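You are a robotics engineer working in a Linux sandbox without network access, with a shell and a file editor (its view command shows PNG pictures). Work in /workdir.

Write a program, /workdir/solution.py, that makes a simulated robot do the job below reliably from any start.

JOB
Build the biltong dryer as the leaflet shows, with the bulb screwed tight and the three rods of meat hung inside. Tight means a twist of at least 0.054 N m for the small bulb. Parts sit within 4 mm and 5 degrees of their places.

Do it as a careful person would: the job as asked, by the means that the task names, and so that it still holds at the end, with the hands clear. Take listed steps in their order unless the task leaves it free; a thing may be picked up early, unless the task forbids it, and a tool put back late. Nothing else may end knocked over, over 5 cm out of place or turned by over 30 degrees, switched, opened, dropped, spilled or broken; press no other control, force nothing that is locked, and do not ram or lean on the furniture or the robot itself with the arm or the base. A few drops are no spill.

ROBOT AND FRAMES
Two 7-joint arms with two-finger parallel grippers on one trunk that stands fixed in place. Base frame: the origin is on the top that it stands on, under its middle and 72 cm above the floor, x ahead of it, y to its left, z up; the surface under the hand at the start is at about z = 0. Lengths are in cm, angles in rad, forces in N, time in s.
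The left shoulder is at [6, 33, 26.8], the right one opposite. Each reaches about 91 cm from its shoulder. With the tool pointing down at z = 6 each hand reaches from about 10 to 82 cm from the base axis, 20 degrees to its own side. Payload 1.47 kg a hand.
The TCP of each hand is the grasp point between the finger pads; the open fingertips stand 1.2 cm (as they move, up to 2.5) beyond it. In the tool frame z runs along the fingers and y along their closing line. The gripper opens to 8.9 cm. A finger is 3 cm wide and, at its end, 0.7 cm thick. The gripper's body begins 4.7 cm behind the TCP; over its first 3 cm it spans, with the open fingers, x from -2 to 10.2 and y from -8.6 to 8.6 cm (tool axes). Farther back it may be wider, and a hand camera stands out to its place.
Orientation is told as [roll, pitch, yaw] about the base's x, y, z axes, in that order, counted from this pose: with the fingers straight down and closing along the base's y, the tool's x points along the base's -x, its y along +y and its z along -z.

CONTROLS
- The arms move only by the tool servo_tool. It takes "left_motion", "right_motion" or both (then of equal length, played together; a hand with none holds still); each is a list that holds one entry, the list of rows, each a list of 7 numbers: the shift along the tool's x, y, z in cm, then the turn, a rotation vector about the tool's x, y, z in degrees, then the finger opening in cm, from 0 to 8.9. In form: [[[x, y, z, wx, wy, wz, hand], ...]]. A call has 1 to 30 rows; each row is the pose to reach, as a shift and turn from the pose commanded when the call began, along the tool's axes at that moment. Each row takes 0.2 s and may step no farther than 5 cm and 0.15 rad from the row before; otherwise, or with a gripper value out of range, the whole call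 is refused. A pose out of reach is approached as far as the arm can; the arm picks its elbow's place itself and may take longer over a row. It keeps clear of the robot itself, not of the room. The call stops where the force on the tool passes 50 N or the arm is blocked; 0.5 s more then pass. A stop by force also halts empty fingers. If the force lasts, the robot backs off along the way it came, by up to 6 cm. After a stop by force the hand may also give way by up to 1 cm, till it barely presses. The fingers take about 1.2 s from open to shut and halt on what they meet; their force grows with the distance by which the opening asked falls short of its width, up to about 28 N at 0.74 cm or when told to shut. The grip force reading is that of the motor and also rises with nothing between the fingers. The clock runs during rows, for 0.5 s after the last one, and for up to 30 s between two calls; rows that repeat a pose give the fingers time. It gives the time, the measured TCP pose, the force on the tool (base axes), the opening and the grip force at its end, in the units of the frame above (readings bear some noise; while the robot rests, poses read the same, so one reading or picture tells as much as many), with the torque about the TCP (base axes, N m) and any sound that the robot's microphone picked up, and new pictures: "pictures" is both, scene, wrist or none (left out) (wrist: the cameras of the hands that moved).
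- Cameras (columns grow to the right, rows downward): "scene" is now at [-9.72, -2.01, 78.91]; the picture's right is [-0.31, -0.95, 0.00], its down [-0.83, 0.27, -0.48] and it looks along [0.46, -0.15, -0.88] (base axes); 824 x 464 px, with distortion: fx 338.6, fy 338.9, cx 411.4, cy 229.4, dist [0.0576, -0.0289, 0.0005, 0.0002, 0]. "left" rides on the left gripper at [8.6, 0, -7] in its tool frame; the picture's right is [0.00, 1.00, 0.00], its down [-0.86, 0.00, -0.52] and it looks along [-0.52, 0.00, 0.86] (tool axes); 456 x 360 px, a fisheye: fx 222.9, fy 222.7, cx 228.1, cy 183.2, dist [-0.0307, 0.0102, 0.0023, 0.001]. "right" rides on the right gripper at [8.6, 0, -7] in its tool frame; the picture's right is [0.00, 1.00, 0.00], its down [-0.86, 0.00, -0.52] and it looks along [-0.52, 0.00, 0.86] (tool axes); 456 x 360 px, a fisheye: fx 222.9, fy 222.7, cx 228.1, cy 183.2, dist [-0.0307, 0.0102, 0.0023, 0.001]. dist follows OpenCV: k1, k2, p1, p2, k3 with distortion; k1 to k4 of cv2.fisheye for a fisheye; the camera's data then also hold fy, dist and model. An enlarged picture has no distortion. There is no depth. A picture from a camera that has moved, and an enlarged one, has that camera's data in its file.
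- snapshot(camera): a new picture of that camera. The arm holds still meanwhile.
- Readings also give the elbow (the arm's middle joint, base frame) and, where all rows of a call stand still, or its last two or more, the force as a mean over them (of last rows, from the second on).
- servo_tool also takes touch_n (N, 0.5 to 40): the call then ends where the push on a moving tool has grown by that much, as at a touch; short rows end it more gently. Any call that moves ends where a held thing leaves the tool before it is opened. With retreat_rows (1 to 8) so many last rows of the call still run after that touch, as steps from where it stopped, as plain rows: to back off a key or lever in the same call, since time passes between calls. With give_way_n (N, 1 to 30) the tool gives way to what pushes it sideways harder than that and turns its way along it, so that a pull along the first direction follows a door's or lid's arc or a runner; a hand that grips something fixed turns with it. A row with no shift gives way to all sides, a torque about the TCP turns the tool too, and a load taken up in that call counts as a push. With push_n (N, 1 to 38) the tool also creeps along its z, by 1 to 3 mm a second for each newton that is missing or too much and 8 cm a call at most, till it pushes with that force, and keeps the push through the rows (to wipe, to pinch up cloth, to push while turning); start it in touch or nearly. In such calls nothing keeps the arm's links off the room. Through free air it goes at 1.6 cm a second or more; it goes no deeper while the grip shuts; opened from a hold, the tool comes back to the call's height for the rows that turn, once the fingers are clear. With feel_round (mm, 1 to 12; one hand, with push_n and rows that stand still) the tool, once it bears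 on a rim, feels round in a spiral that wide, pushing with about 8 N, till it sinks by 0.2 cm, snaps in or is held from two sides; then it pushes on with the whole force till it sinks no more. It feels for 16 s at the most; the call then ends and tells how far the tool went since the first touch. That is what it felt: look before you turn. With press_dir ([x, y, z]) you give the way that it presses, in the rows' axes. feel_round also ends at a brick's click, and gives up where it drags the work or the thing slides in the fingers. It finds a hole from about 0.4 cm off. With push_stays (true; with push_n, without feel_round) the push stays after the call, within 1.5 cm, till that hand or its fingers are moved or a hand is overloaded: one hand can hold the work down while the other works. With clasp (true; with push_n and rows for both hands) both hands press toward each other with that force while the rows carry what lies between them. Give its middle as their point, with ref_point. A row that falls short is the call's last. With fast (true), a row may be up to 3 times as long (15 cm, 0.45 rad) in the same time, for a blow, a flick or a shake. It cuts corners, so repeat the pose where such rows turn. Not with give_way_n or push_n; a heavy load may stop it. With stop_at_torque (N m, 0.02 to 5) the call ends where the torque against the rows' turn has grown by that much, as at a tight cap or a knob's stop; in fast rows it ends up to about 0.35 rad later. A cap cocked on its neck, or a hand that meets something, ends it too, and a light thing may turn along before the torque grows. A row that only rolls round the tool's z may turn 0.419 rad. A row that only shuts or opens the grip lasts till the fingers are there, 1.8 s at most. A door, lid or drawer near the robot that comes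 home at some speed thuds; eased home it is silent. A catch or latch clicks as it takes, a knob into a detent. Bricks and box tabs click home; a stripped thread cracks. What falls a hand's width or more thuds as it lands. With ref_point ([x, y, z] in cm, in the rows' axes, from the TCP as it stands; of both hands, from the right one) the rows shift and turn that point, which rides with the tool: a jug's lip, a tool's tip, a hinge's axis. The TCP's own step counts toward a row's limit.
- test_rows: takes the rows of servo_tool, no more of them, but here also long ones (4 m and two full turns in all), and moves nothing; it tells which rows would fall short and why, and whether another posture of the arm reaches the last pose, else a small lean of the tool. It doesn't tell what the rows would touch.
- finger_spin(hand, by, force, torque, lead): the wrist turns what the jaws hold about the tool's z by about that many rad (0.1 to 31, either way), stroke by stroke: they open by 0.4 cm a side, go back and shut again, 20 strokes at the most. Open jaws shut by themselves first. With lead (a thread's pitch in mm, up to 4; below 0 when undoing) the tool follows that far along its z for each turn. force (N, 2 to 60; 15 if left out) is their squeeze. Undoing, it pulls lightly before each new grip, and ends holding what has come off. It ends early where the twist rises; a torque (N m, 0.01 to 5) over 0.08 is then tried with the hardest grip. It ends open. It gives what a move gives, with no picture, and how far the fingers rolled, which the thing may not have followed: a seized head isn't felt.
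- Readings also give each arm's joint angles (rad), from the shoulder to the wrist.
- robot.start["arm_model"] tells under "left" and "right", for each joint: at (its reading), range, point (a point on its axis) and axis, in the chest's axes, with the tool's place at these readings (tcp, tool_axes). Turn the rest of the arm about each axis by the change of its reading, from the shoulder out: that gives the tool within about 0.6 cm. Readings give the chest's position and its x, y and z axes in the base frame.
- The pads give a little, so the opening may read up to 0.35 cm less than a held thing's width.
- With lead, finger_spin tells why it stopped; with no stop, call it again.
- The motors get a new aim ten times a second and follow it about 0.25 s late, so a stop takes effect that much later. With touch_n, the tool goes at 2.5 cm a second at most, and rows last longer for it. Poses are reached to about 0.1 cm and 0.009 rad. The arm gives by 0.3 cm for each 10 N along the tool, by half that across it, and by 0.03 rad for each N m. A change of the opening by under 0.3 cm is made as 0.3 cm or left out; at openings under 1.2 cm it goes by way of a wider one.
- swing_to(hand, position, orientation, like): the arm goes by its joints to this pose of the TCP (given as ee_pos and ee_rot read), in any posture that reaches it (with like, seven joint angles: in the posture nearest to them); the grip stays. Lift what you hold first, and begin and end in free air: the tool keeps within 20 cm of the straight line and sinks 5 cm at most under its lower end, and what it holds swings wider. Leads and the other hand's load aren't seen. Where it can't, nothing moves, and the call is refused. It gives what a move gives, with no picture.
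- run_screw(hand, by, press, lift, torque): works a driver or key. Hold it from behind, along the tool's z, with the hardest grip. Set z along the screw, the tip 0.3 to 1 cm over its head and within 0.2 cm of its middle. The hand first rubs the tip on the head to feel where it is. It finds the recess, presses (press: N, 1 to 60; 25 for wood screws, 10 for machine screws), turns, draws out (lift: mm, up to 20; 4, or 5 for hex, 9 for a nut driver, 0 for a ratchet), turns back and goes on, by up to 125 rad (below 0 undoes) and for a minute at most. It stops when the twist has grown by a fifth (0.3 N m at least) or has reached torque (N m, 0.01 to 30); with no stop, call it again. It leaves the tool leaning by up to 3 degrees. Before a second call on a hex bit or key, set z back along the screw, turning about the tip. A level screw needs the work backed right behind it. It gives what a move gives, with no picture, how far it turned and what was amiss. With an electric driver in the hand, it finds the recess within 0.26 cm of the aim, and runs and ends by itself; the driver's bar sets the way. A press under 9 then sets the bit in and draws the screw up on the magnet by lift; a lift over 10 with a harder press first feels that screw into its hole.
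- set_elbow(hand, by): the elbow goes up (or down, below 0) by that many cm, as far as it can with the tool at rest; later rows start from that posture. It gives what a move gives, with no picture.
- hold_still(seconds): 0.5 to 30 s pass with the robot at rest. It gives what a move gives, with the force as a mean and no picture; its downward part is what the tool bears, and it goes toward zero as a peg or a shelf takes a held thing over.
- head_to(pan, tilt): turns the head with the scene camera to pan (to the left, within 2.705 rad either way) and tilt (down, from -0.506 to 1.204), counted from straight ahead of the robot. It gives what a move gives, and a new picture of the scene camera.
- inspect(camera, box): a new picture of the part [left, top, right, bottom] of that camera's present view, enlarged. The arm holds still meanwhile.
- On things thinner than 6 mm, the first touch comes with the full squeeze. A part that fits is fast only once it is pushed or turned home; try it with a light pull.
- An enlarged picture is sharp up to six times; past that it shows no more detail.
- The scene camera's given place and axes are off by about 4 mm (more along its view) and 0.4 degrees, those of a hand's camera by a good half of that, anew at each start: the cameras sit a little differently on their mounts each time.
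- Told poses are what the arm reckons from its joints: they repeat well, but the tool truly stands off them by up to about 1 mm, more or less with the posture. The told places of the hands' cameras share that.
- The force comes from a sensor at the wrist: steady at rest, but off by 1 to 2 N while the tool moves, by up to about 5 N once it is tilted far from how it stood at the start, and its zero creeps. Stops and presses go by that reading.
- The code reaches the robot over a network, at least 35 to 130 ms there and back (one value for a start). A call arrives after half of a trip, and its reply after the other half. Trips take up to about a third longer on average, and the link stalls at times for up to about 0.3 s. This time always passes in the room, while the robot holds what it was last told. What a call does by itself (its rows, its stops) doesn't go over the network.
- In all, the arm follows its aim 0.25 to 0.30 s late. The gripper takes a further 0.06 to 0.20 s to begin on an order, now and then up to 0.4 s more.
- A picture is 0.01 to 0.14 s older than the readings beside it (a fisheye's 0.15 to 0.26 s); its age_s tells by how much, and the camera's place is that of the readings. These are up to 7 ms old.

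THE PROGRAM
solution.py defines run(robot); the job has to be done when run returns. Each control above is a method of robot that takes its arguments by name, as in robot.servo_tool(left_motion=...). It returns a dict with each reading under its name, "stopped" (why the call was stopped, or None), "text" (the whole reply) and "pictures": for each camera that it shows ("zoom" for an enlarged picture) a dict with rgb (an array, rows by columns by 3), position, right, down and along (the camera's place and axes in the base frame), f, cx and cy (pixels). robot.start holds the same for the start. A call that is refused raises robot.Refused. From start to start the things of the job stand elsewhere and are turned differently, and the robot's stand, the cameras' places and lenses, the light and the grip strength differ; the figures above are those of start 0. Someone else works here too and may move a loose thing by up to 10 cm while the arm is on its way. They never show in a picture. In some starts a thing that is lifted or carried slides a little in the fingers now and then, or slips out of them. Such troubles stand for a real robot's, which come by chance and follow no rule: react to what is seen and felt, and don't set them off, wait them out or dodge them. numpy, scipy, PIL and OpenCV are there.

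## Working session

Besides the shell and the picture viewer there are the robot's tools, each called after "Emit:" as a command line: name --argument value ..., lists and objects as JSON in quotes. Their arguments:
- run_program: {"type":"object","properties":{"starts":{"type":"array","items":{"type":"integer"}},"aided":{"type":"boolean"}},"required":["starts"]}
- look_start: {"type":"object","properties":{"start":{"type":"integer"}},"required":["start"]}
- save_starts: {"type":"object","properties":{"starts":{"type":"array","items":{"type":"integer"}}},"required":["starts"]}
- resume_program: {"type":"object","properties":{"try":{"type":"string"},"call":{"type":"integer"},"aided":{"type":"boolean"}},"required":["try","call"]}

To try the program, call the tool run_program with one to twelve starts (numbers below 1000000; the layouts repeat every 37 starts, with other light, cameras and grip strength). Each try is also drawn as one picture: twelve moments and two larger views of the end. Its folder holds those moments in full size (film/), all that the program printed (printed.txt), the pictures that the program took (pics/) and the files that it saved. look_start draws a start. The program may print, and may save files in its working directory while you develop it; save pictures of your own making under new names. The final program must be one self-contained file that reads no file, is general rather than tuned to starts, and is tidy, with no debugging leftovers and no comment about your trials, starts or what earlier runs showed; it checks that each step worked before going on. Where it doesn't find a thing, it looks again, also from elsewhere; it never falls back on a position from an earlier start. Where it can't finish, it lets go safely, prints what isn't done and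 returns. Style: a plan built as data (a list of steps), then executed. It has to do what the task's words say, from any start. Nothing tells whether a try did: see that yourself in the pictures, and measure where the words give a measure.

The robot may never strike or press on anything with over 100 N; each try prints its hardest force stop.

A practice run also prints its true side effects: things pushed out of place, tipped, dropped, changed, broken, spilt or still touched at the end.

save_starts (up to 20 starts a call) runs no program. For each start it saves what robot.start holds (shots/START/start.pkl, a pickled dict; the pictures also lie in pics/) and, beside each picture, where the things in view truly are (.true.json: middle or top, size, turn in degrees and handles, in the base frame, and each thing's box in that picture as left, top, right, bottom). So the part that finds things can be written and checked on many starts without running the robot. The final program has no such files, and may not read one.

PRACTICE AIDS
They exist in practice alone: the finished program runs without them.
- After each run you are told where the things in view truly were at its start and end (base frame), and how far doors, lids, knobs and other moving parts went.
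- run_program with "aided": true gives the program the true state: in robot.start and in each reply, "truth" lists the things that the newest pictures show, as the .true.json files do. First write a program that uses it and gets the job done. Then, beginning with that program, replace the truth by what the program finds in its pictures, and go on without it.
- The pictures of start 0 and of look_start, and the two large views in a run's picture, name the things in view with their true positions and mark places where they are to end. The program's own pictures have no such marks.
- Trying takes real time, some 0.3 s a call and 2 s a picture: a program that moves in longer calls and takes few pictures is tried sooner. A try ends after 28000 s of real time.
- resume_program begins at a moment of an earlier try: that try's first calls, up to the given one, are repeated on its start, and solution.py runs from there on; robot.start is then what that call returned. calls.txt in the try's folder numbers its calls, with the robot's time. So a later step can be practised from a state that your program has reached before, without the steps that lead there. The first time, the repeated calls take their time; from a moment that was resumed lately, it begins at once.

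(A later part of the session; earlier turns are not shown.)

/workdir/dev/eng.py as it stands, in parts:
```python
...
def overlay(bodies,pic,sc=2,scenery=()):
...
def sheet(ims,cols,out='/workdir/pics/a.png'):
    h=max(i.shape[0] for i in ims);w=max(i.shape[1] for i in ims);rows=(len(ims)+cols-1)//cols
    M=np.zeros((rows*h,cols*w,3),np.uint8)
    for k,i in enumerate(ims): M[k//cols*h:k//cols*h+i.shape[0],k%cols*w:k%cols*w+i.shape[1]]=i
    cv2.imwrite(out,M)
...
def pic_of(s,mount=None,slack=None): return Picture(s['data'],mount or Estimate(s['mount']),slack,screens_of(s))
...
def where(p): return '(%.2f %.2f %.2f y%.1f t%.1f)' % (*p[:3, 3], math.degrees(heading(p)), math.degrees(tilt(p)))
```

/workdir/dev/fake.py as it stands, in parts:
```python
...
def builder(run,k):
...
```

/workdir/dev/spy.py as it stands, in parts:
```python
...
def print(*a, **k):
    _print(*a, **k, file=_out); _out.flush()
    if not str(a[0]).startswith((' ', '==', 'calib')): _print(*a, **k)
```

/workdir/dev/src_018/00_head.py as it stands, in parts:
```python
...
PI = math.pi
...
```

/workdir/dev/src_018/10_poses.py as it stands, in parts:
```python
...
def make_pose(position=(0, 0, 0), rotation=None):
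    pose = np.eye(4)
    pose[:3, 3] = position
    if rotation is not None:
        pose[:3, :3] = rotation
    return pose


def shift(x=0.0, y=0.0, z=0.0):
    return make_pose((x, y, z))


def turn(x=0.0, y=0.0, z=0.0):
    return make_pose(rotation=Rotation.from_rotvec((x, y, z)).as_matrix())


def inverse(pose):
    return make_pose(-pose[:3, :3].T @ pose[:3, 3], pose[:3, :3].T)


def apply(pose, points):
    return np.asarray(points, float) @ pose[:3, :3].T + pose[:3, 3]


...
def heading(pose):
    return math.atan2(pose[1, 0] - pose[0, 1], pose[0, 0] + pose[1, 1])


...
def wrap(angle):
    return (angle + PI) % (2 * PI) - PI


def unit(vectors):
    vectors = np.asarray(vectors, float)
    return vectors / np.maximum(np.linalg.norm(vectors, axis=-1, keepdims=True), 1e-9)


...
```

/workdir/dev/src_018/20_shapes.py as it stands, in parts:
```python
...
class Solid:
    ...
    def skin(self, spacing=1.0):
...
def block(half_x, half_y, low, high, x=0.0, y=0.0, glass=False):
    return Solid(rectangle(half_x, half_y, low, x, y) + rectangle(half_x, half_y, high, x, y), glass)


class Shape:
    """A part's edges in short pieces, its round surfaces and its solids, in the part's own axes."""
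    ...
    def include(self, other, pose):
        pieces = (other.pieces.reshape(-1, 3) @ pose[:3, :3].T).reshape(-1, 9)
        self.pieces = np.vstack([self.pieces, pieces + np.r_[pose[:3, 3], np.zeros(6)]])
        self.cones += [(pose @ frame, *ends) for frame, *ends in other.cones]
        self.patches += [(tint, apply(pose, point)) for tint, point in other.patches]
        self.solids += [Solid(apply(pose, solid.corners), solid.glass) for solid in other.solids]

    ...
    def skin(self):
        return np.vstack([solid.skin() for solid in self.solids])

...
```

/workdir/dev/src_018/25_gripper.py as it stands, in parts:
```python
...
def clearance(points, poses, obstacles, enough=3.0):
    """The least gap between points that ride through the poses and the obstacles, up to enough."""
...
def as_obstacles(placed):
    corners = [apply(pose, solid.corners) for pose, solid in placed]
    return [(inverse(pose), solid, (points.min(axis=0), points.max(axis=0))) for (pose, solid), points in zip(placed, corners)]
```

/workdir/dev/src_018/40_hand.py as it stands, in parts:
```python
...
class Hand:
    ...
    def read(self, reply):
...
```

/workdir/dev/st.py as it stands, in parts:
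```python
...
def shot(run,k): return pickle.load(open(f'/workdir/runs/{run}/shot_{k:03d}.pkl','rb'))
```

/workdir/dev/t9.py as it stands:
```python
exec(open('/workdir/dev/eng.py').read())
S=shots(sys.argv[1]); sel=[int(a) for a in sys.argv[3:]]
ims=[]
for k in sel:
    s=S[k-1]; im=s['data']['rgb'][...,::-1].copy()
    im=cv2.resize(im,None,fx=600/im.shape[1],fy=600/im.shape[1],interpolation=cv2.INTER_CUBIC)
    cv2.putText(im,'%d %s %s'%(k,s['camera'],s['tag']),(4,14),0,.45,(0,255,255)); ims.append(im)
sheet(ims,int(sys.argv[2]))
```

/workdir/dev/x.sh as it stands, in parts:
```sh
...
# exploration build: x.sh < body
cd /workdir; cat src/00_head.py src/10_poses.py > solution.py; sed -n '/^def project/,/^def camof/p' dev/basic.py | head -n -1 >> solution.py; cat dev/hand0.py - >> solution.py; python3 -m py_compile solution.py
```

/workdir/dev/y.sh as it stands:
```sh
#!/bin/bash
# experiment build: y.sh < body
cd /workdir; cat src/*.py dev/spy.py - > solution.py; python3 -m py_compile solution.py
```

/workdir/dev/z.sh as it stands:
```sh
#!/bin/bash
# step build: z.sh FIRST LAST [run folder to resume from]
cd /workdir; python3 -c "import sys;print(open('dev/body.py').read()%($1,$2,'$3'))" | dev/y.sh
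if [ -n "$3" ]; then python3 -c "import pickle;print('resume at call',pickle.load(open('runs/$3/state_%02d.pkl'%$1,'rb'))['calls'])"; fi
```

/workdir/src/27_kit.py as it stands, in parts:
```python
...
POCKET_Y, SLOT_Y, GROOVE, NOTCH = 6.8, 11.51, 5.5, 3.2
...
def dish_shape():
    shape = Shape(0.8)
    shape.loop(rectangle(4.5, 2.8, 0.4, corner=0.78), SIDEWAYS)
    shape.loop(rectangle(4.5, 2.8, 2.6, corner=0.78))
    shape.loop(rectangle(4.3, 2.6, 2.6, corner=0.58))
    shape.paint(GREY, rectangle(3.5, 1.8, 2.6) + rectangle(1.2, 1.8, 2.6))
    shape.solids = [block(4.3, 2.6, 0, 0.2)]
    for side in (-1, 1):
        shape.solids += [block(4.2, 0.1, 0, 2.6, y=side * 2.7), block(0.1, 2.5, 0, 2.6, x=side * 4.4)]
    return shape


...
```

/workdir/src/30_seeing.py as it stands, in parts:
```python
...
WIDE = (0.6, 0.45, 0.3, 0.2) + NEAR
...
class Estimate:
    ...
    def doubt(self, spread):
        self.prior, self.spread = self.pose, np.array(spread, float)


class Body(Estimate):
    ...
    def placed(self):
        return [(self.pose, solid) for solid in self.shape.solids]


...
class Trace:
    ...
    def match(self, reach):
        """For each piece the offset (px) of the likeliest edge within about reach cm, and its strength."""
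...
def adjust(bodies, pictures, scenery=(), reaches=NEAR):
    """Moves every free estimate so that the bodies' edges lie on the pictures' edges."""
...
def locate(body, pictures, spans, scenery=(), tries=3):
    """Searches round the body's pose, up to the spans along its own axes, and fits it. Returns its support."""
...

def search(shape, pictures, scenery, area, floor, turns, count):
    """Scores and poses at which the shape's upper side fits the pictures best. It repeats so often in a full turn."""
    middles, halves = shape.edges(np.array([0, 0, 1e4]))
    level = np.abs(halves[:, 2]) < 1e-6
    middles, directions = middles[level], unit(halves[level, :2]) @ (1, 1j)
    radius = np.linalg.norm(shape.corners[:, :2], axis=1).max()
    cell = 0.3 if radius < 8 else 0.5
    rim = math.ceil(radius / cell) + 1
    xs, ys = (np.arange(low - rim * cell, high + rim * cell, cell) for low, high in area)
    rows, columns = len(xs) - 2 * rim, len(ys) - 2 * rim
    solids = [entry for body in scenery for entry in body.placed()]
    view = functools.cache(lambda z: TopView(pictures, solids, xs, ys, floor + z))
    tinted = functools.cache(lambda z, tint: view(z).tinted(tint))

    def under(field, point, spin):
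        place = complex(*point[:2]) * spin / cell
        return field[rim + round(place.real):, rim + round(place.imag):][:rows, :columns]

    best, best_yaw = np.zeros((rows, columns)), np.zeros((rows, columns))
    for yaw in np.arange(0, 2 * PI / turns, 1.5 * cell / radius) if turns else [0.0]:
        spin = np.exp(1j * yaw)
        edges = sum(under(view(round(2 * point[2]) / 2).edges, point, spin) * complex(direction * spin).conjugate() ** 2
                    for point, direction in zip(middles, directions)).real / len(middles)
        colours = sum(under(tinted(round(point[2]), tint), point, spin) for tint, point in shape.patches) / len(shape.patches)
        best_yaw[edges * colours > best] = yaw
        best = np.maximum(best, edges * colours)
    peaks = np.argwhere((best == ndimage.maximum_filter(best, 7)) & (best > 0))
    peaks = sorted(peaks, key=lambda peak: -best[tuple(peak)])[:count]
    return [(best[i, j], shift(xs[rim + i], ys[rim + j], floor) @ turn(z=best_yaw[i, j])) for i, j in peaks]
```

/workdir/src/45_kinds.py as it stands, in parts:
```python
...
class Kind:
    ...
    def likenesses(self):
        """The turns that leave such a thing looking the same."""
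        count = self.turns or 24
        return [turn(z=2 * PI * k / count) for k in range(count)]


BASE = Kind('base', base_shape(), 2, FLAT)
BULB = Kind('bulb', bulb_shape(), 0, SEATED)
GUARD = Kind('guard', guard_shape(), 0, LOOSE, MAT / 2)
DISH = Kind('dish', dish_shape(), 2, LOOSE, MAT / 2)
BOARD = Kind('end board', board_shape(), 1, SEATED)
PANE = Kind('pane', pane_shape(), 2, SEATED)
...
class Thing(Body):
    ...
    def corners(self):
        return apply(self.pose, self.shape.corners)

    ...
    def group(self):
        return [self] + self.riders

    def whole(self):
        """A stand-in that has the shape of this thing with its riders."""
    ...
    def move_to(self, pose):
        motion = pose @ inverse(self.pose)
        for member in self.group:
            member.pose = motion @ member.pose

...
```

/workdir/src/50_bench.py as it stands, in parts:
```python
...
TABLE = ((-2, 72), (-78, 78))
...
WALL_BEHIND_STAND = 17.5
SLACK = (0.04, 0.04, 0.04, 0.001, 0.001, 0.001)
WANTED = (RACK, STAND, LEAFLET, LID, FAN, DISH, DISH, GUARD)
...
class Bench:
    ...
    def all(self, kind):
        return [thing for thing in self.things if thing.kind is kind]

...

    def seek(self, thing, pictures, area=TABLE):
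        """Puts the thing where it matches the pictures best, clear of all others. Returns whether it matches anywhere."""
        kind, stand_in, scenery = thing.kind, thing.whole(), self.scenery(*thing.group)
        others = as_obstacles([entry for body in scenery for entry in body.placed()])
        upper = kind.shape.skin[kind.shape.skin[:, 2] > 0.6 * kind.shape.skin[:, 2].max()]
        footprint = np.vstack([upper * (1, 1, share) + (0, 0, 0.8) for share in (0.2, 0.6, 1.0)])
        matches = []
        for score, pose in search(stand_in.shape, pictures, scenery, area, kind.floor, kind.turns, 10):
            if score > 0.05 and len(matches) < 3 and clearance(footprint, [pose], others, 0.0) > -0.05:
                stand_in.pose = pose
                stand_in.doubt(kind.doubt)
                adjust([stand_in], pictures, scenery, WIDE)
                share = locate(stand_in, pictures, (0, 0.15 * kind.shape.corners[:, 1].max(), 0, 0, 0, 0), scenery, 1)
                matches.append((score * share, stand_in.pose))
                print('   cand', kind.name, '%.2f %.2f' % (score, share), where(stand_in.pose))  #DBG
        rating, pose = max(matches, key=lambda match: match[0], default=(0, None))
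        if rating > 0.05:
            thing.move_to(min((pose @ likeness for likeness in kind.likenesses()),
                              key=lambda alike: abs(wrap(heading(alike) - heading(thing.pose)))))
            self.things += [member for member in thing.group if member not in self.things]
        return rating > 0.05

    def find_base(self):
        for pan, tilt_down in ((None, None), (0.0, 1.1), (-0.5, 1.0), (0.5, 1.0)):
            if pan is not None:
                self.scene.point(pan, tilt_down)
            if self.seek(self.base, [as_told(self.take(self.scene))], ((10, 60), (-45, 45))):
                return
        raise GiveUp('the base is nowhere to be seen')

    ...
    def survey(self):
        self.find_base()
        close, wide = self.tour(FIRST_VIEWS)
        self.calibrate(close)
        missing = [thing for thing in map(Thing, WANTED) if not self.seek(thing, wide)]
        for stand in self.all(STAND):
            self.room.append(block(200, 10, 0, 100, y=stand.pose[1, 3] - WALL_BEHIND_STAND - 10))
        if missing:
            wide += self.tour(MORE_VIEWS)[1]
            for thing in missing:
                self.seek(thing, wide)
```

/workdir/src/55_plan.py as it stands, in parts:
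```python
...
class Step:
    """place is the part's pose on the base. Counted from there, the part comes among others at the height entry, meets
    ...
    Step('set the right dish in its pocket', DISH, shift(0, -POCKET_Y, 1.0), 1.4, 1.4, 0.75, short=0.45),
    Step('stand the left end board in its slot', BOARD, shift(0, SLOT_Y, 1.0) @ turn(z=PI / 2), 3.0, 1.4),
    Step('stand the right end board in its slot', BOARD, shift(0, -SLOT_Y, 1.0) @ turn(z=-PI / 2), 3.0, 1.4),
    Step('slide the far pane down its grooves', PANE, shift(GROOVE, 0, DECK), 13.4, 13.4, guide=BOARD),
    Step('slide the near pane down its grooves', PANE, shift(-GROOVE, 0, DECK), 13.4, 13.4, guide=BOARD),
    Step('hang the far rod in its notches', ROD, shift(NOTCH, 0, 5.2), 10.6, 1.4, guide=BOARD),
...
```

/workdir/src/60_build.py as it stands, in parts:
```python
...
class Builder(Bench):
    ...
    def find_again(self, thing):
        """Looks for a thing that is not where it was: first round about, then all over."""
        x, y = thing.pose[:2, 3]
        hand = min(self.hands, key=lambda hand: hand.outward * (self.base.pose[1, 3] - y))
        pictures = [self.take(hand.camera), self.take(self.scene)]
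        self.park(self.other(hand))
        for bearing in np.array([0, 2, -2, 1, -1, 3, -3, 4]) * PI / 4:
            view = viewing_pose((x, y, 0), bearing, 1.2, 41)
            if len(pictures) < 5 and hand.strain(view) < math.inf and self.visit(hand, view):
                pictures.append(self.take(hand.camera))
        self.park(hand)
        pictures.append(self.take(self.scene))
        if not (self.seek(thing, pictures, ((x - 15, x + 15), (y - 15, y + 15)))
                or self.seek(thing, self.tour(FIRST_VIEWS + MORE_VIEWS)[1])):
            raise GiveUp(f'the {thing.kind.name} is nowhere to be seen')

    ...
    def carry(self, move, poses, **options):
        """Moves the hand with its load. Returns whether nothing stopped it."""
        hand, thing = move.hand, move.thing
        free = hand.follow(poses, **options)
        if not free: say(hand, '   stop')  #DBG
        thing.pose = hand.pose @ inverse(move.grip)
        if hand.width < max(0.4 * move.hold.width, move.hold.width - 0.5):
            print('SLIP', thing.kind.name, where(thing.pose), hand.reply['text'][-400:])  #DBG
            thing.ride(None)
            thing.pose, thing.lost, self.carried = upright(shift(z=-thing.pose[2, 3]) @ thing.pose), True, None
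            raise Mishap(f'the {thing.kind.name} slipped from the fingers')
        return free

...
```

```bash
cd /workdir && grep -v "no reach\|option refused" runs/021_start6/log.txt | cut -c1-200 | sed -n 1,130p
```

```text
   cand base 0.27 0.56 (26.60 -18.72 0.03 y-0.1 t0.0)
   cand base 0.07 0.37 (26.05 35.50 0.00 y169.8 t0.0)
   cand base 0.07 0.37 (46.01 21.25 0.00 y90.9 t0.0)
   visit not possible left (27.92 -23.50 24.91 y105.5 t8.6)
calib (26.12 -18.55 0.01 y-0.0 t0.0) [('0.89', 0.02), ('0.94', 0.01), ('0.89', 0.01), ('0.93', 0.01), ('0.95', 0.02), ('0.93', 0.0)]
   cand rack 0.31 0.53 (33.57 17.94 -0.06 y-0.1 t0.1)
   cand rack 0.11 0.35 (29.09 18.03 0.04 y-0.5 t0.0)
   cand rack 0.10 0.34 (38.23 18.02 -0.02 y-0.7 t0.0)
   cand rod stand 0.30 0.53 (33.46 -56.22 0.02 y-3.8 t0.2)
   cand rod stand 0.24 0.48 (51.81 -57.44 0.02 y176.3 t0.2)
   cand rod stand 0.16 0.41 (29.33 -55.82 0.02 y-4.2 t0.1)
   cand leaflet 0.40 0.67 (47.53 -18.53 0.09 y-0.3 t0.2)
   cand leaflet 0.40 0.68 (47.53 -18.52 0.09 y-0.3 t0.2)
   cand leaflet 0.34 0.50 (47.58 -15.19 0.04 y0.1 t0.0)
   cand lid 0.47 0.55 (21.70 -61.39 0.73 y147.9 t0.4)
   cand lid 0.17 0.33 (26.49 35.10 0.70 y117.2 t2.6)
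   cand lid 0.12 0.37 (24.85 17.36 -0.07 y0.4 t6.2)
   cand fan 0.32 0.56 (26.60 36.01 0.24 y0.0 t6.7)
   cand fan 0.12 0.31 (21.75 26.91 0.56 y-0.0 t7.0)
   cand fan 0.11 0.29 (26.53 27.21 0.80 y0.0 t10.6)
   cand dish 0.48 0.51 (24.50 26.95 0.62 y-0.8 t1.7)
   cand dish 0.35 0.58 (5.46 18.38 0.19 y69.9 t0.7)
   cand dish 0.17 0.35 (22.83 25.51 0.28 y86.7 t5.5)
   cand dish 0.42 0.63 (24.49 27.46 0.17 y-0.9 t10.6)
   cand dish 0.35 0.58 (5.46 18.38 0.19 y69.9 t0.7)
   cand dish 0.13 0.31 (26.27 25.33 0.46 y88.3 t3.5)
   cand guard 0.35 0.57 (28.49 6.83 0.45 y0.0 t2.8)
   cand guard 0.12 0.36 (-1.69 30.20 0.30 y0.0 t7.0)
   cand guard 0.11 0.32 (6.49 41.81 0.02 y0.0 t1.9)
  base (26.12 -18.55 0.01 y-0.0 t0.0)
  rack (33.57 17.94 -0.06 y-0.1 t0.1)
  bulb (29.16 13.95 0.74 y-0.1 t0.1)
  pane (34.57 17.94 0.64 y-0.1 t0.1)
  pane (38.77 17.94 0.64 y-0.1 t0.1)
  end board (43.17 17.94 0.65 y-0.1 t0.1)
  end board (47.77 17.93 0.65 y-0.1 t0.1)
  rod stand (33.46 -56.22 0.02 y-3.8 t0.2)
  rod (38.45 -56.54 3.62 y-3.8 t0.2)
  rod (42.64 -56.82 3.62 y-3.8 t0.2)
  rod (46.83 -57.10 3.61 y-3.8 t0.2)
  leaflet (47.53 -18.53 0.09 y-0.3 t0.2)
  lid (21.70 -61.39 0.73 y-32.1 t0.4)
  fan (26.60 36.01 0.24 y0.0 t6.7)
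  dish (24.50 26.95 0.62 y-0.8 t1.7)
  dish (24.49 27.46 0.17 y-0.9 t10.6)
  guard (28.49 6.83 0.45 y0.0 t2.8)
== step 0 screw in the bulb calls 41 cpu 42
  take left (29.16 13.95 5.65 y30.0 t9.8) put (26.12 -18.55 8.03 y-0.0 t9.7)
   examine rack 0.61 (33.57 17.94 -0.06 y-0.1 t0.1) -> (33.55 17.88 -0.08 y-0.0 t0.2) 16
   examine bulb 0.73 (29.14 13.89 0.73 y-0.0 t0.2) -> (29.21 13.85 0.77 y-0.0 t0.3) 15
   examine bulb 0.66 (29.21 13.85 0.77 y-0.0 t0.3) -> (29.19 13.85 0.79 y-0.0 t0.4) 18
   near 0.68
   gripped 110.9 [29.23, 13.92, 5.73] F [-1.1, 1.0, 0.0] T [0.18, 0.01, 0.02] w 2.51  
   examine bulb 0.39 (29.19 13.85 0.79 y-0.0 t0.4) -> (29.18 13.88 0.76 y-0.0 t0.3) 19
   base 0.88 (26.13 -18.60 0.06 y-0.0 t0.1)
   sight (26.13 -18.60 0.06 y-0.0 t0.1) held 0.64 [ 0.048 -0.021  0.013  0.002  0.008 -0.   ] ['0.93', '0.50', '0.86'] [] 20
   stop 120.2 [26.19, -18.54, 8.77] F [-0.1, -0.9, -0.3] T [0.06, 0.01, 0.03] w 2.51 ommanded pose now lies on the row's line, as far along as the tool got 
   lowered to 0.67 (0, 0)
   spin None 16.406 -0.48
   spin the twist at the wrist rose to the torque asked for 2.025 -0.57
   spin the twist at the wrist rose to the torque asked for 0.017 -0.56
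   base 0.92 (26.18 -18.57 0.05 y0.1 t0.1)
   examine bulb 0.80 0.46 (26.18 -18.56 3.15 y-29.8 t0.1) -> (26.17 -18.57 3.08 y-29.8 t0.2) 25
   placed [-0.002 -0.008 -0.074  0.002  0.003 -0.   ]
== step 1 set the guard over the bulb calls 70 cpu 45
  take left (28.29 7.03 6.30 y45.0 t2.8) put (26.18 -18.55 8.31 y30.1 t0.1)
   examine guard 0.23 0.20 0.24 (28.49 6.83 0.45 y0.0 t2.8) -> (27.31 7.83 0.89 y0.0 t1.2) 26
   failed 232.3 [27.95, 7.37, 14.3] F [0.5, -0.5, -0.2] T [0.08, 0.08, 0.0] w 7.24  
set the guard over the bulb: the guard was not where it had been
   cand guard 0.35 0.63 (23.12 10.50 0.46 y-0.0 t1.7)
   cand guard 0.07 0.34 (21.06 9.71 0.58 y0.0 t3.5)
  take left (23.22 10.36 6.31 y-135.0 t1.7) put (26.18 -18.55 8.31 y-149.9 t0.1)
   examine guard 0.83 0.65 0.83 (23.12 10.50 0.46 y-0.0 t1.7) -> (23.10 10.42 0.66 y0.0 t0.1) 34
   examine guard 0.85 (23.10 10.42 0.66 y0.0 t0.1) -> (23.07 10.44 0.58 y0.0 t0.2) 36
   near 0.99
   gripped 276.6 [23.07, 10.43, 6.5] F [0.3, 0.0, -0.2] T [0.0, 0.04, 0.01] w 5.13  
   examine guard 0.78 (23.07 10.44 0.58 y0.0 t0.2) -> (23.04 10.47 0.61 y0.0 t0.1) 37
   base 0.88 (26.07 -18.47 0.04 y0.1 t0.0)
   sight (26.07 -18.47 0.04 y0.1 t0.0) held 0.73 [-0.006 -0.015  0.081 -0.001 -0.002 -0.   ] ['0.85', '0.78', '0.83'] [] 38
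   base 0.83 (26.08 -18.46 0.00 y0.1 t0.0)
   sight (26.08 -18.47 0.00 y0.1 t0.0) held 0.68 [-0.036 -0.016  0.031  0.002  0.002  0.   ] ['0.65', '0.78', '0.78'] [] 41
   lowered to -0.18 (0, 0)
   base 0.92 (26.07 -18.50 0.02 y0.1 t0.0)
   examine guard 0.84 0.84 (26.07 -18.50 2.42 y-15.1 t0.0) -> (26.10 -18.46 2.32 y-15.1 t0.2) 46
   placed [ 0.016  0.045 -0.105  0.004  0.001 -0.   ]
== step 2 set the left dish in its pocket calls 117 cpu 55
  take left (24.54 24.18 4.01 y-0.8 t1.7) put (26.05 -9.00 4.47 y-179.9 t0.0)
   examine dish 0.87 0.71 0.79 (24.50 26.95 0.62 y-0.8 t1.7) -> (24.39 26.64 0.79 y-1.0 t0.4) 47
   examine dish 0.89 (24.39 26.64 0.79 y-1.0 t0.4) -> (24.40 26.65 0.78 y-1.0 t0.2) 49
   near 0.96
   gripped 312.0 [24.41, 23.93, 4.32] F [0.1, 0.3, 2.2] T [0.17, -0.06, 0.04] w 0.32  
   examine dish 0.81 (24.40 26.65 0.78 y-1.0 t0.2) -> (24.41 26.43 0.80 y-1.3 t0.8) 50
   stop 316.7 [29.52, 9.33, 16.1] F [0.1, -0.2, -0.1] T [0.02, 0.02, 0.01] w 0.0 e held thing left the tool; the commanded pose is now the measured one 
SLIP dish (26.82 9.42 12.65 y88.2 t0.1)  [-0.108, -0.592, -0.646, 2.068, -0.049, 1.768, 0.981]
right_elbow: [-7.11, -34.7, 53.5]
left joints allow a turn about the tool's z of: [3.142, -3.84]
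chest position: [0.01, -0.02, 26.82]
chest axes: [[1.0, 0.0, 0.0], [0.0, 1.0, 0.0], [0.0, 0.0, 1.0]]
head pan, tilt: [-0.347, 1.136]
heard: thud
stopped in row 18 (left hand): the held thing left the tool; the commanded pose is now the measured one
set the left dish in its pocket: the dish slipped from the fingers
   cand dish 0.06 0.33 (29.80 12.69 0.62 y75.9 t8.5)
   visit not possible left (27.40 -23.29 24.90 y105.5 t8.6)
   visit not possible right (35.19 -69.26 31.67 y-134.2 t2.9)
   visit not possible right (25.64 -73.50 32.17 y180.0 t11.5)
   cand dish 0.40 0.57 (5.02 18.72 -0.13 y71.3 t1.1)
   cand dish 0.14 0.43 (-1.58 65.80 0.11 y95.3 t6.0)
   cand dish 0.12 0.46 (13.31 72.28 0.46 y87.8 t6.5)
  take left (7.60 17.92 3.63 y71.3 t13.8) put (26.05 -9.00 4.79 y-179.9 t14.9)
   examine dish 0.69 0.73 0.61 (5.02 18.72 -0.13 y71.3 t1.1) -> (5.30 18.50 0.03 y70.5 t1.4) 78
   examine dish 0.73 (5.30 18.50 0.03 y70.5 t1.4) -> (5.29 18.45 0.09 y70.3 t0.9) 80
   near 0.76
   gripped 454.2 [7.8, 17.5, 3.94] F [-0.9, -1.1, 1.7] T [0.24, -0.08, -0.03] w 0.32  
   examine dish 0.78 (5.29 18.45 0.09 y70.3 t0.9) -> (5.42 18.39 0.06 y70.9 t0.7) 81
   base 0.83 (26.12 -18.46 -0.00 y0.1 t0.1)
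   sight (26.13 -18.48 0.00 y0.1 t0.1) held 0.71 [ 0.207 -0.027  0.651  0.007 -0.042  0.002] ['0.55', '0.81', '0.77'] [] 82
   stop 467.0 [26.09, -9.07, 5.4] F [-0.1, 0.1, 0.9] T [-0.09, -0.05, 0.01] w 0.32 ommanded pose now lies on the row's line, as far along as the tool got 
   lowered to -0.03 (0, 0)
   base 0.88 (26.15 -18.47 -0.02 y0.1 t0.1)
   examine dish 0.84 0.84 (26.13 -11.67 0.97 y-179.9 t0.1) -> (26.22 -11.70 1.01 y-179.3 t0.1) 87
   placed [-0.083  0.031  0.036  0.001 -0.003  0.011]
== step 3 set the right dish in its pocket calls 228 cpu 67
  take left (20.12 26.84 3.92 y89.0 t25.4) put (21.75 -25.27 4.74 y90.1 t14.9)
   examine dish 0.19 0.24 0.23 (24.49 27.46 0.17 y-0.9 t10.6) -> (25.20 26.20 0.08 y1.2 t1.3) 88
   failed 476.8 [20.29, 23.49, 11.18] F [-1.9, -0.9, 0.4] T [0.1, -0.22, -0.11] w 2.59  
set the right dish in its pocket: the dish was not where it had been
   cand dish 0.17 0.33 (28.05 15.52 0.53 y161.1 t4.0)
   cand dish 0.07 0.33 (30.08 13.64 0.55 y89.3 t5.1)
  take left (23.73 16.77 3.86 y71.1 t4.0) put (21.75 -25.27 4.42 y90.1 t0.1)
```

```bash
cd /workdir && python3 - <<'E'
import re,glob
for f in sorted(glob.glob('runs/021_start*/log.txt')+glob.glob('runs/020*/log.txt')):
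    L=open(f).read().split('== step 0')[0].splitlines()
    c=[(m.group(1),float(m.group(2))*float(m.group(3)),float(m.group(3))) for l in L for m in [re.match(r'   cand (\D+?) (\d\.\d+) (\d\.\d+)',l)] if m]
    d={}
    for n,r,s in c: d.setdefault(n,[]).append((r,s))
    print(f[5:17].ljust(13),' '.join('%s:%s'%(n[:4],'/'.join('%02d'%(100*r) for r,s in v)) for n,v in d.items()))
E
python3 dev/t9.py 021_start6 3 51 52 53 54 55 135
```

```text
020_start18/  base:17/02/03
020_start6/l  base:15/02/02
021_start10/  base:23/03/02 rack:21/04/03 rod :16/11/05 leaf:28/28/23 lid:26/08/04 fan:16/03/03 dish:33/23/07/23/05/04 guar:19/03/04
021_start11/  base:21/02/02 rack:19/05/04 rod :17/12/07 leaf:25/25/08 lid:26/04/03 fan:19/03/03 dish:28/24/05/24/21 guar:24/03/03
021_start12/  base:20/03/01 rack:18/04/03 rod :18/13/06 leaf:28/27/19 lid:22/04/03 fan:18/03/03 dish:26/21/06/24/21/06 guar:23/03/02
021_start13/  base:20/02/01 rack:16/03/03 rod :16/11/06 leaf:26/26/13 lid:24/04/04 fan:14/04/03 dish:26/21/06/21/05/05 guar:21/04/03
021_start14/  base:23/02/02 rack:18/04/04 rod :15/10/06 leaf:22/06/05 lid:29/04/03 fan:14/03/03 dish:18/19/06/18/03/04 guar:20/03/03
021_start3/l  base:22/02/02 rack:20/05/04 rod :17/12/05 leaf:25/23/15 lid:29/08/04 fan:19/02/02 dish:18/11/05/11/03/03 guar:23/04/02
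021_start4/l  base:19/01/02 rack:16/04/03 rod :16/11/06 leaf:26/24/20 lid:27/04/05 fan:16/04/03 dish:20/19/05/19/05/04 guar:13/03/03
021_start5/l  base:18/02/02 rack:17/04/03 rod :13/12/04 leaf:19/18/14 lid:26/03/03 fan:14/04/03 dish:20/22/04/20/03/03 guar:19/02
021_start6/l  base:15/02/02 rack:16/03/03 rod :15/11/06 leaf:26/27/17 lid:25/05/04 fan:17/03/03 dish:24/20/05/26/20/04 guar:19/04/03
021_start7/l  base:19/02/02 rack:20/04/04 rod :14/11/06 leaf:26/18/14 lid:28/06/04 fan:20/04/03 dish:24/21/06/21/05/03 guar:24/03/02
021_start8/l  base:22/03/02 rack:15/03/03 rod :14/12/05 leaf:22/21/06 lid:25/05/03 fan:14/03/03 dish:21/21/05/21/02/02 guar:17/03/03
021_start9/l  base:24/03/02 rack:19/04/04 rod :15/12/06 leaf:30/30/10 lid:23/05/02 fan:13/03/03 dish:21/19/05/19/05/03 guar:26/03/02
```

View /workdir/pics/a.png

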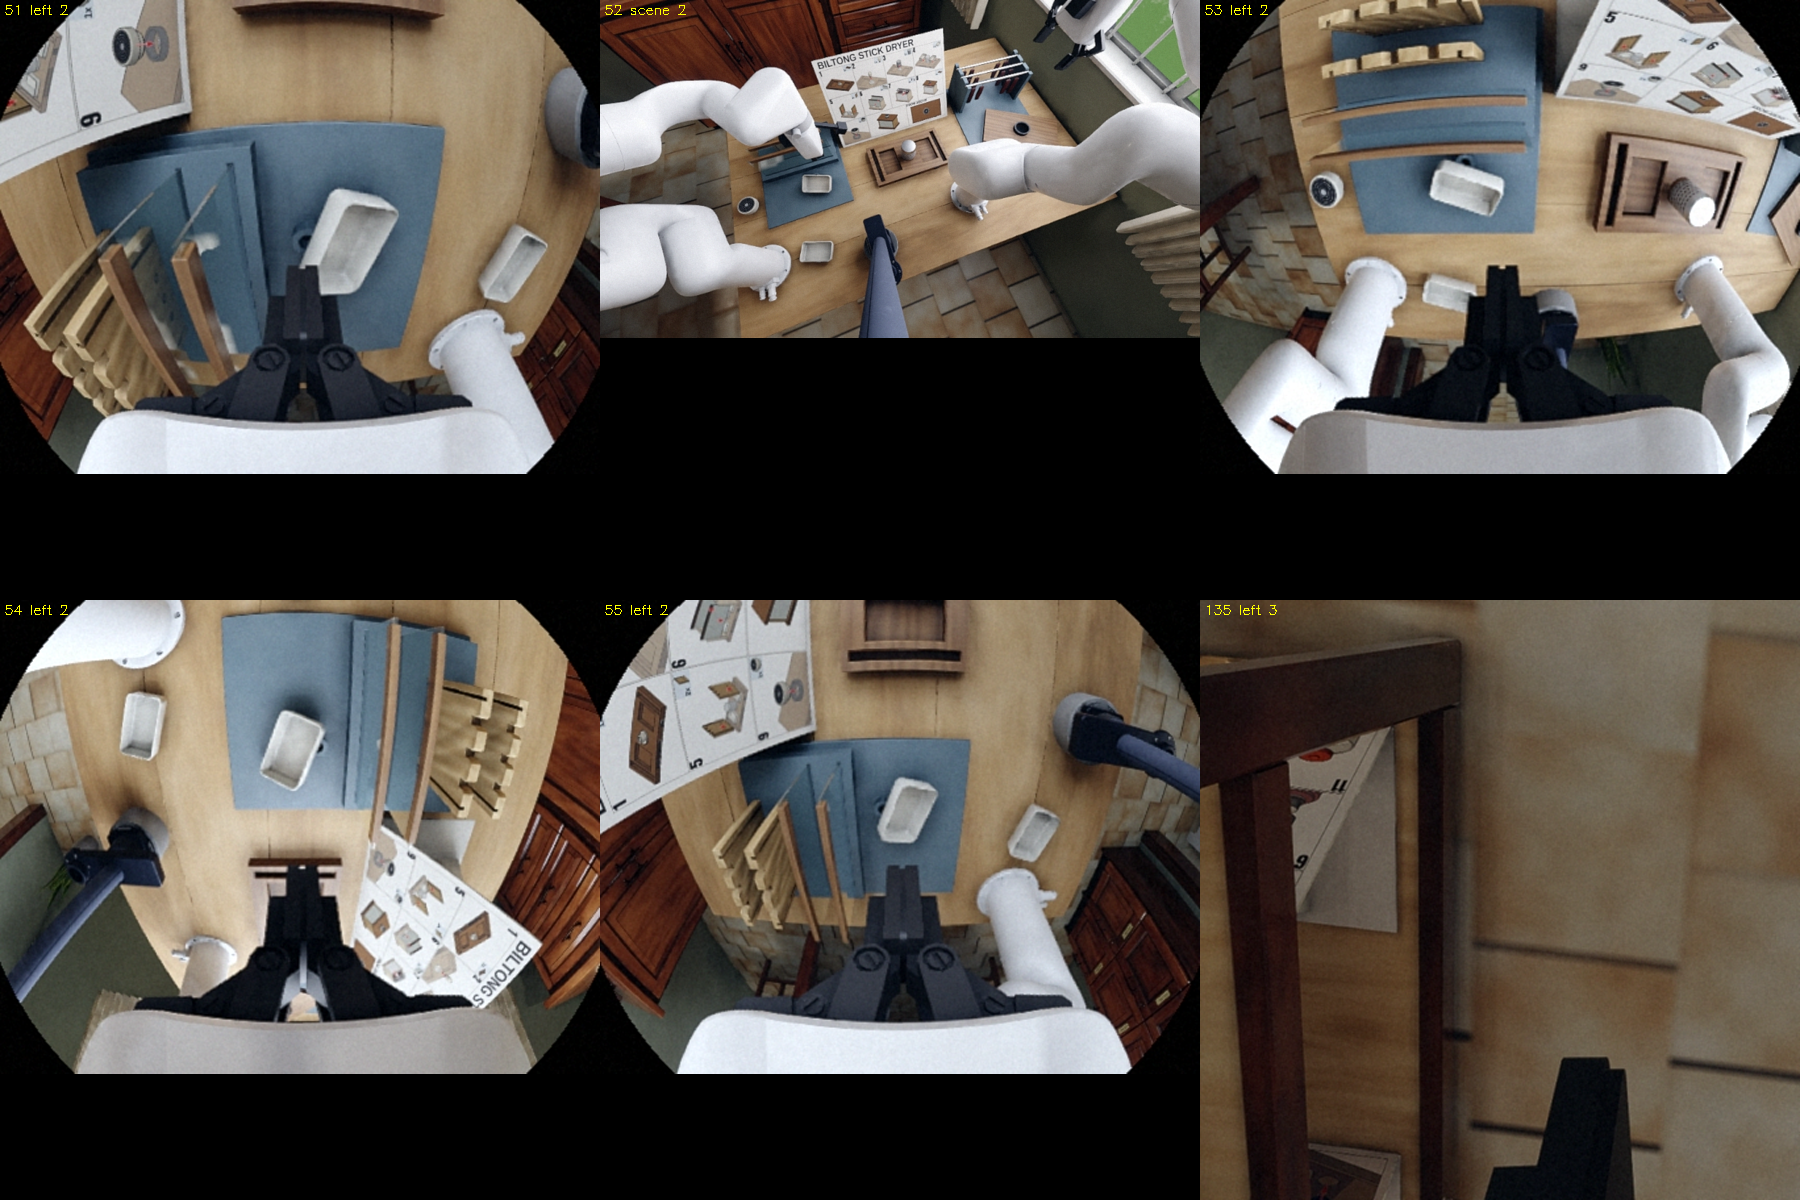

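```bash
cd /workdir && cp -r src dev/src_021 && python3 - <<'E'
import re
def sub(f,a,b):
    s=open('src/'+f).read(); assert s.count(a)==1,(f,a,s.count(a)); open('src/'+f,'w').write(s.replace(a,b))
sub('10_poses.py',"    return make_pose(-pose[:3, :3].T @ pose[:3, 3], pose[:3, :3].T)","    return np.linalg.inv(pose)")
sub('30_seeing.py',"level = np.abs(halves[:, 2]) < 1e-6","level = np.abs(unit(halves)[:, 2]) < 0.55")
sub('27_kit.py',"shape.solids = [block(4.3, 2.6, 0, 0.2)]","shape.solids = [block(4.3, 2.6, 0, 0.2), block(4.3, 2.6, 0.2, 2.6, glass=True)]")
sub('55_plan.py',"""    Step('stand the left end board in its slot', BOARD, shift(0, SLOT_Y, 1.0) @ turn(z=PI / 2), 3.0, 1.4),
    Step('stand the right end board in its slot', BOARD, shift(0, -SLOT_Y, 1.0) @ turn(z=-PI / 2), 3.0, 1.4),
""","""    Step('stand the right end board in its slot', BOARD, shift(0, -SLOT_Y, 1.0) @ turn(z=-PI / 2), 3.0, 1.4),
    Step('stand the left end board in its slot', BOARD, shift(0, SLOT_Y, 1.0) @ turn(z=PI / 2), 3.0, 1.4),
""")
sub('50_bench.py',"""            self.room.append(block(200, 10, 0, 100, y=stand.pose[1, 3] - WALL_BEHIND_STAND - 10))
""","""            wall = min(stand.pose[1, 3] - WALL_BEHIND_STAND, *(thing.corners[:, 1].min() - 0.3 for thing in self.things))
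            self.room.append(block(200, 10, 0, 100, y=wall - 10))
""")
s=open('src/50_bench.py').read()
a=s.index("    def seek(self"); b=s.index("    def find_base")
s=s[:a]+'''    def seek(self, thing, pictures, area=TABLE, attitudes=()):
        """Puts the thing where it matches the pictures best, clear of all others, upright or in one of the attitudes.
        Returns whether it matches anywhere."""
        kind, stand_in, scenery = thing.kind, thing.whole(), self.scenery(*thing.group)
        others = as_obstacles([entry for body in scenery for entry in body.placed()])
        upper = kind.shape.skin[kind.shape.skin[:, 2] > 0.6 * kind.shape.skin[:, 2].max()]
        footprint = np.vstack([upper * (1, 1, share) + (0, 0, 0.8) for share in (0.2, 0.6, 1.0)])
        spots = search(stand_in.shape, pictures, scenery, area, kind.floor, kind.turns)
        for attitude in attitudes:
            lying = Shape()
            lying.include(stand_in.shape, attitude)
            spots += [(score, pose @ attitude) for score, pose in search(lying, pictures, scenery, area, kind.floor, 1)[:2]]
        matches = []
        for score, pose in sorted(spots, key=lambda spot: -spot[0]):
            if score > MATCH and len(matches) < 3 + len(attitudes) and clearance(footprint, [pose], others, 0.0) > -0.05:
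                stand_in.pose = pose
                stand_in.doubt(kind.doubt)
                adjust([stand_in], pictures, scenery, WIDE)
                share = locate(stand_in, pictures, (0, 0.15 * kind.shape.corners[:, 1].max(), 0, 0, 0, 0), scenery, 1)
                matches.append((score * share, stand_in.pose))
                print('   cand', kind.name, '%.2f %.2f' % (score, share), where(stand_in.pose))  #DBG
        rating, pose = max(matches, key=lambda match: match[0], default=(0, None))
        if rating > MATCH:
            thing.move_to(min((pose @ likeness for likeness in kind.likenesses()),
                              key=lambda alike: abs(wrap(heading(alike) - heading(thing.pose)))))
            self.things += [member for member in thing.group if member not in self.things]
        return rating > MATCH

'''+s[b:]
s=s.replace("SLACK = (0.04","MATCH = 0.085\nSLACK = (0.04")
open('src/50_bench.py','w').write(s)
sub('30_seeing.py',"def search(shape, pictures, scenery, area, floor, turns, count):","def search(shape, pictures, scenery, area, floor, turns):")
sub('30_seeing.py',"-best[tuple(peak)])[:count]","-best[tuple(peak)])[:10]")
sub('45_kinds.py',"""        return [turn(z=2 * PI * k / count) for k in range(count)]
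""","""        return [turn(z=2 * PI * k / count) for k in range(count)]

    def attitudes(self):
        \"\"\"How such a thing may rest after a fall: on top of something, or propped on one side.\"\"\"
        bearings = np.arange(4 if self.turns else 1) * PI / 4
        leans = [turn(angle * math.cos(bearing), angle * math.sin(bearing)) for angle in (0.22, 0.45) for bearing in bearings]
        return [shift(z=2.0)] + [shift(z=-apply(lean, self.shape.corners)[:, 2].min()) @ lean for lean in leans]
""")
sub('60_build.py',"self.seek(thing, pictures, ((x - 15, x + 15), (y - 15, y + 15)))","self.seek(thing, pictures, ((x - 15, x + 15), (y - 15, y + 15)), thing.kind.attitudes())")
sub('60_build.py',"print('SLIP', thing.kind.name, where(thing.pose), hand.reply['text'][-400:])","print('SLIP', thing.kind.name, where(thing.pose), hand.reply['time_s'])")
E
cat > dev/t15.py <<'E'
exec(open('/workdir/dev/fake.py').read())
import time
b=builder('021_start6',2)
d=b.all(DISH); d[1].pose=shift(5.3,18.5,0)@turn(z=1.23)
pics=[pic_of(shot('021_start6',k)) for k in range(51,57)]
t=time.time()
print(b.seek(d[0],pics,((12,42),(-5,25)),DISH.attitudes()),where(d[0].pose),time.time()-t)
sheet([overlay([d[0]],p,2,b.scenery(d[0])) for p in pics if p.data.get('model')=='fisheye'][:4],2)
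E
python3 dev/t15.py
```

```text
   cand dish 0.55 0.53 (26.33 13.88 1.40 y-110.7 t20.8)
   cand dish 0.47 0.54 (26.33 13.89 1.38 y-110.8 t20.5)
   cand dish 0.46 0.44 (26.47 13.92 1.60 y-114.4 t20.8)
   cand dish 0.46 0.38 (25.56 14.22 0.98 y-111.6 t15.1)
   cand dish 0.43 0.41 (25.77 14.21 0.91 y-105.5 t15.2)
   cand dish 0.38 0.40 (26.52 13.71 1.80 y-115.9 t23.0)
   cand dish 0.36 0.47 (26.40 13.67 2.37 y72.0 t22.2)
   cand dish 0.34 0.40 (25.85 14.32 2.02 y-103.7 t19.6)
   cand dish 0.29 0.45 (26.07 13.90 1.67 y75.0 t11.6)
   cand dish 0.19 0.37 (28.42 14.77 2.68 y158.6 t29.1)
   cand dish 0.18 0.34 (28.32 15.20 1.29 y160.7 t12.0)
   cand dish 0.16 0.32 (28.40 15.37 1.34 y162.6 t14.3)
True (26.33 13.88 1.40 y69.3 t20.8) 22.961548566818237
```

```bash
cd /workdir && dev/z.sh 0 13
```

```text
(no output)
```

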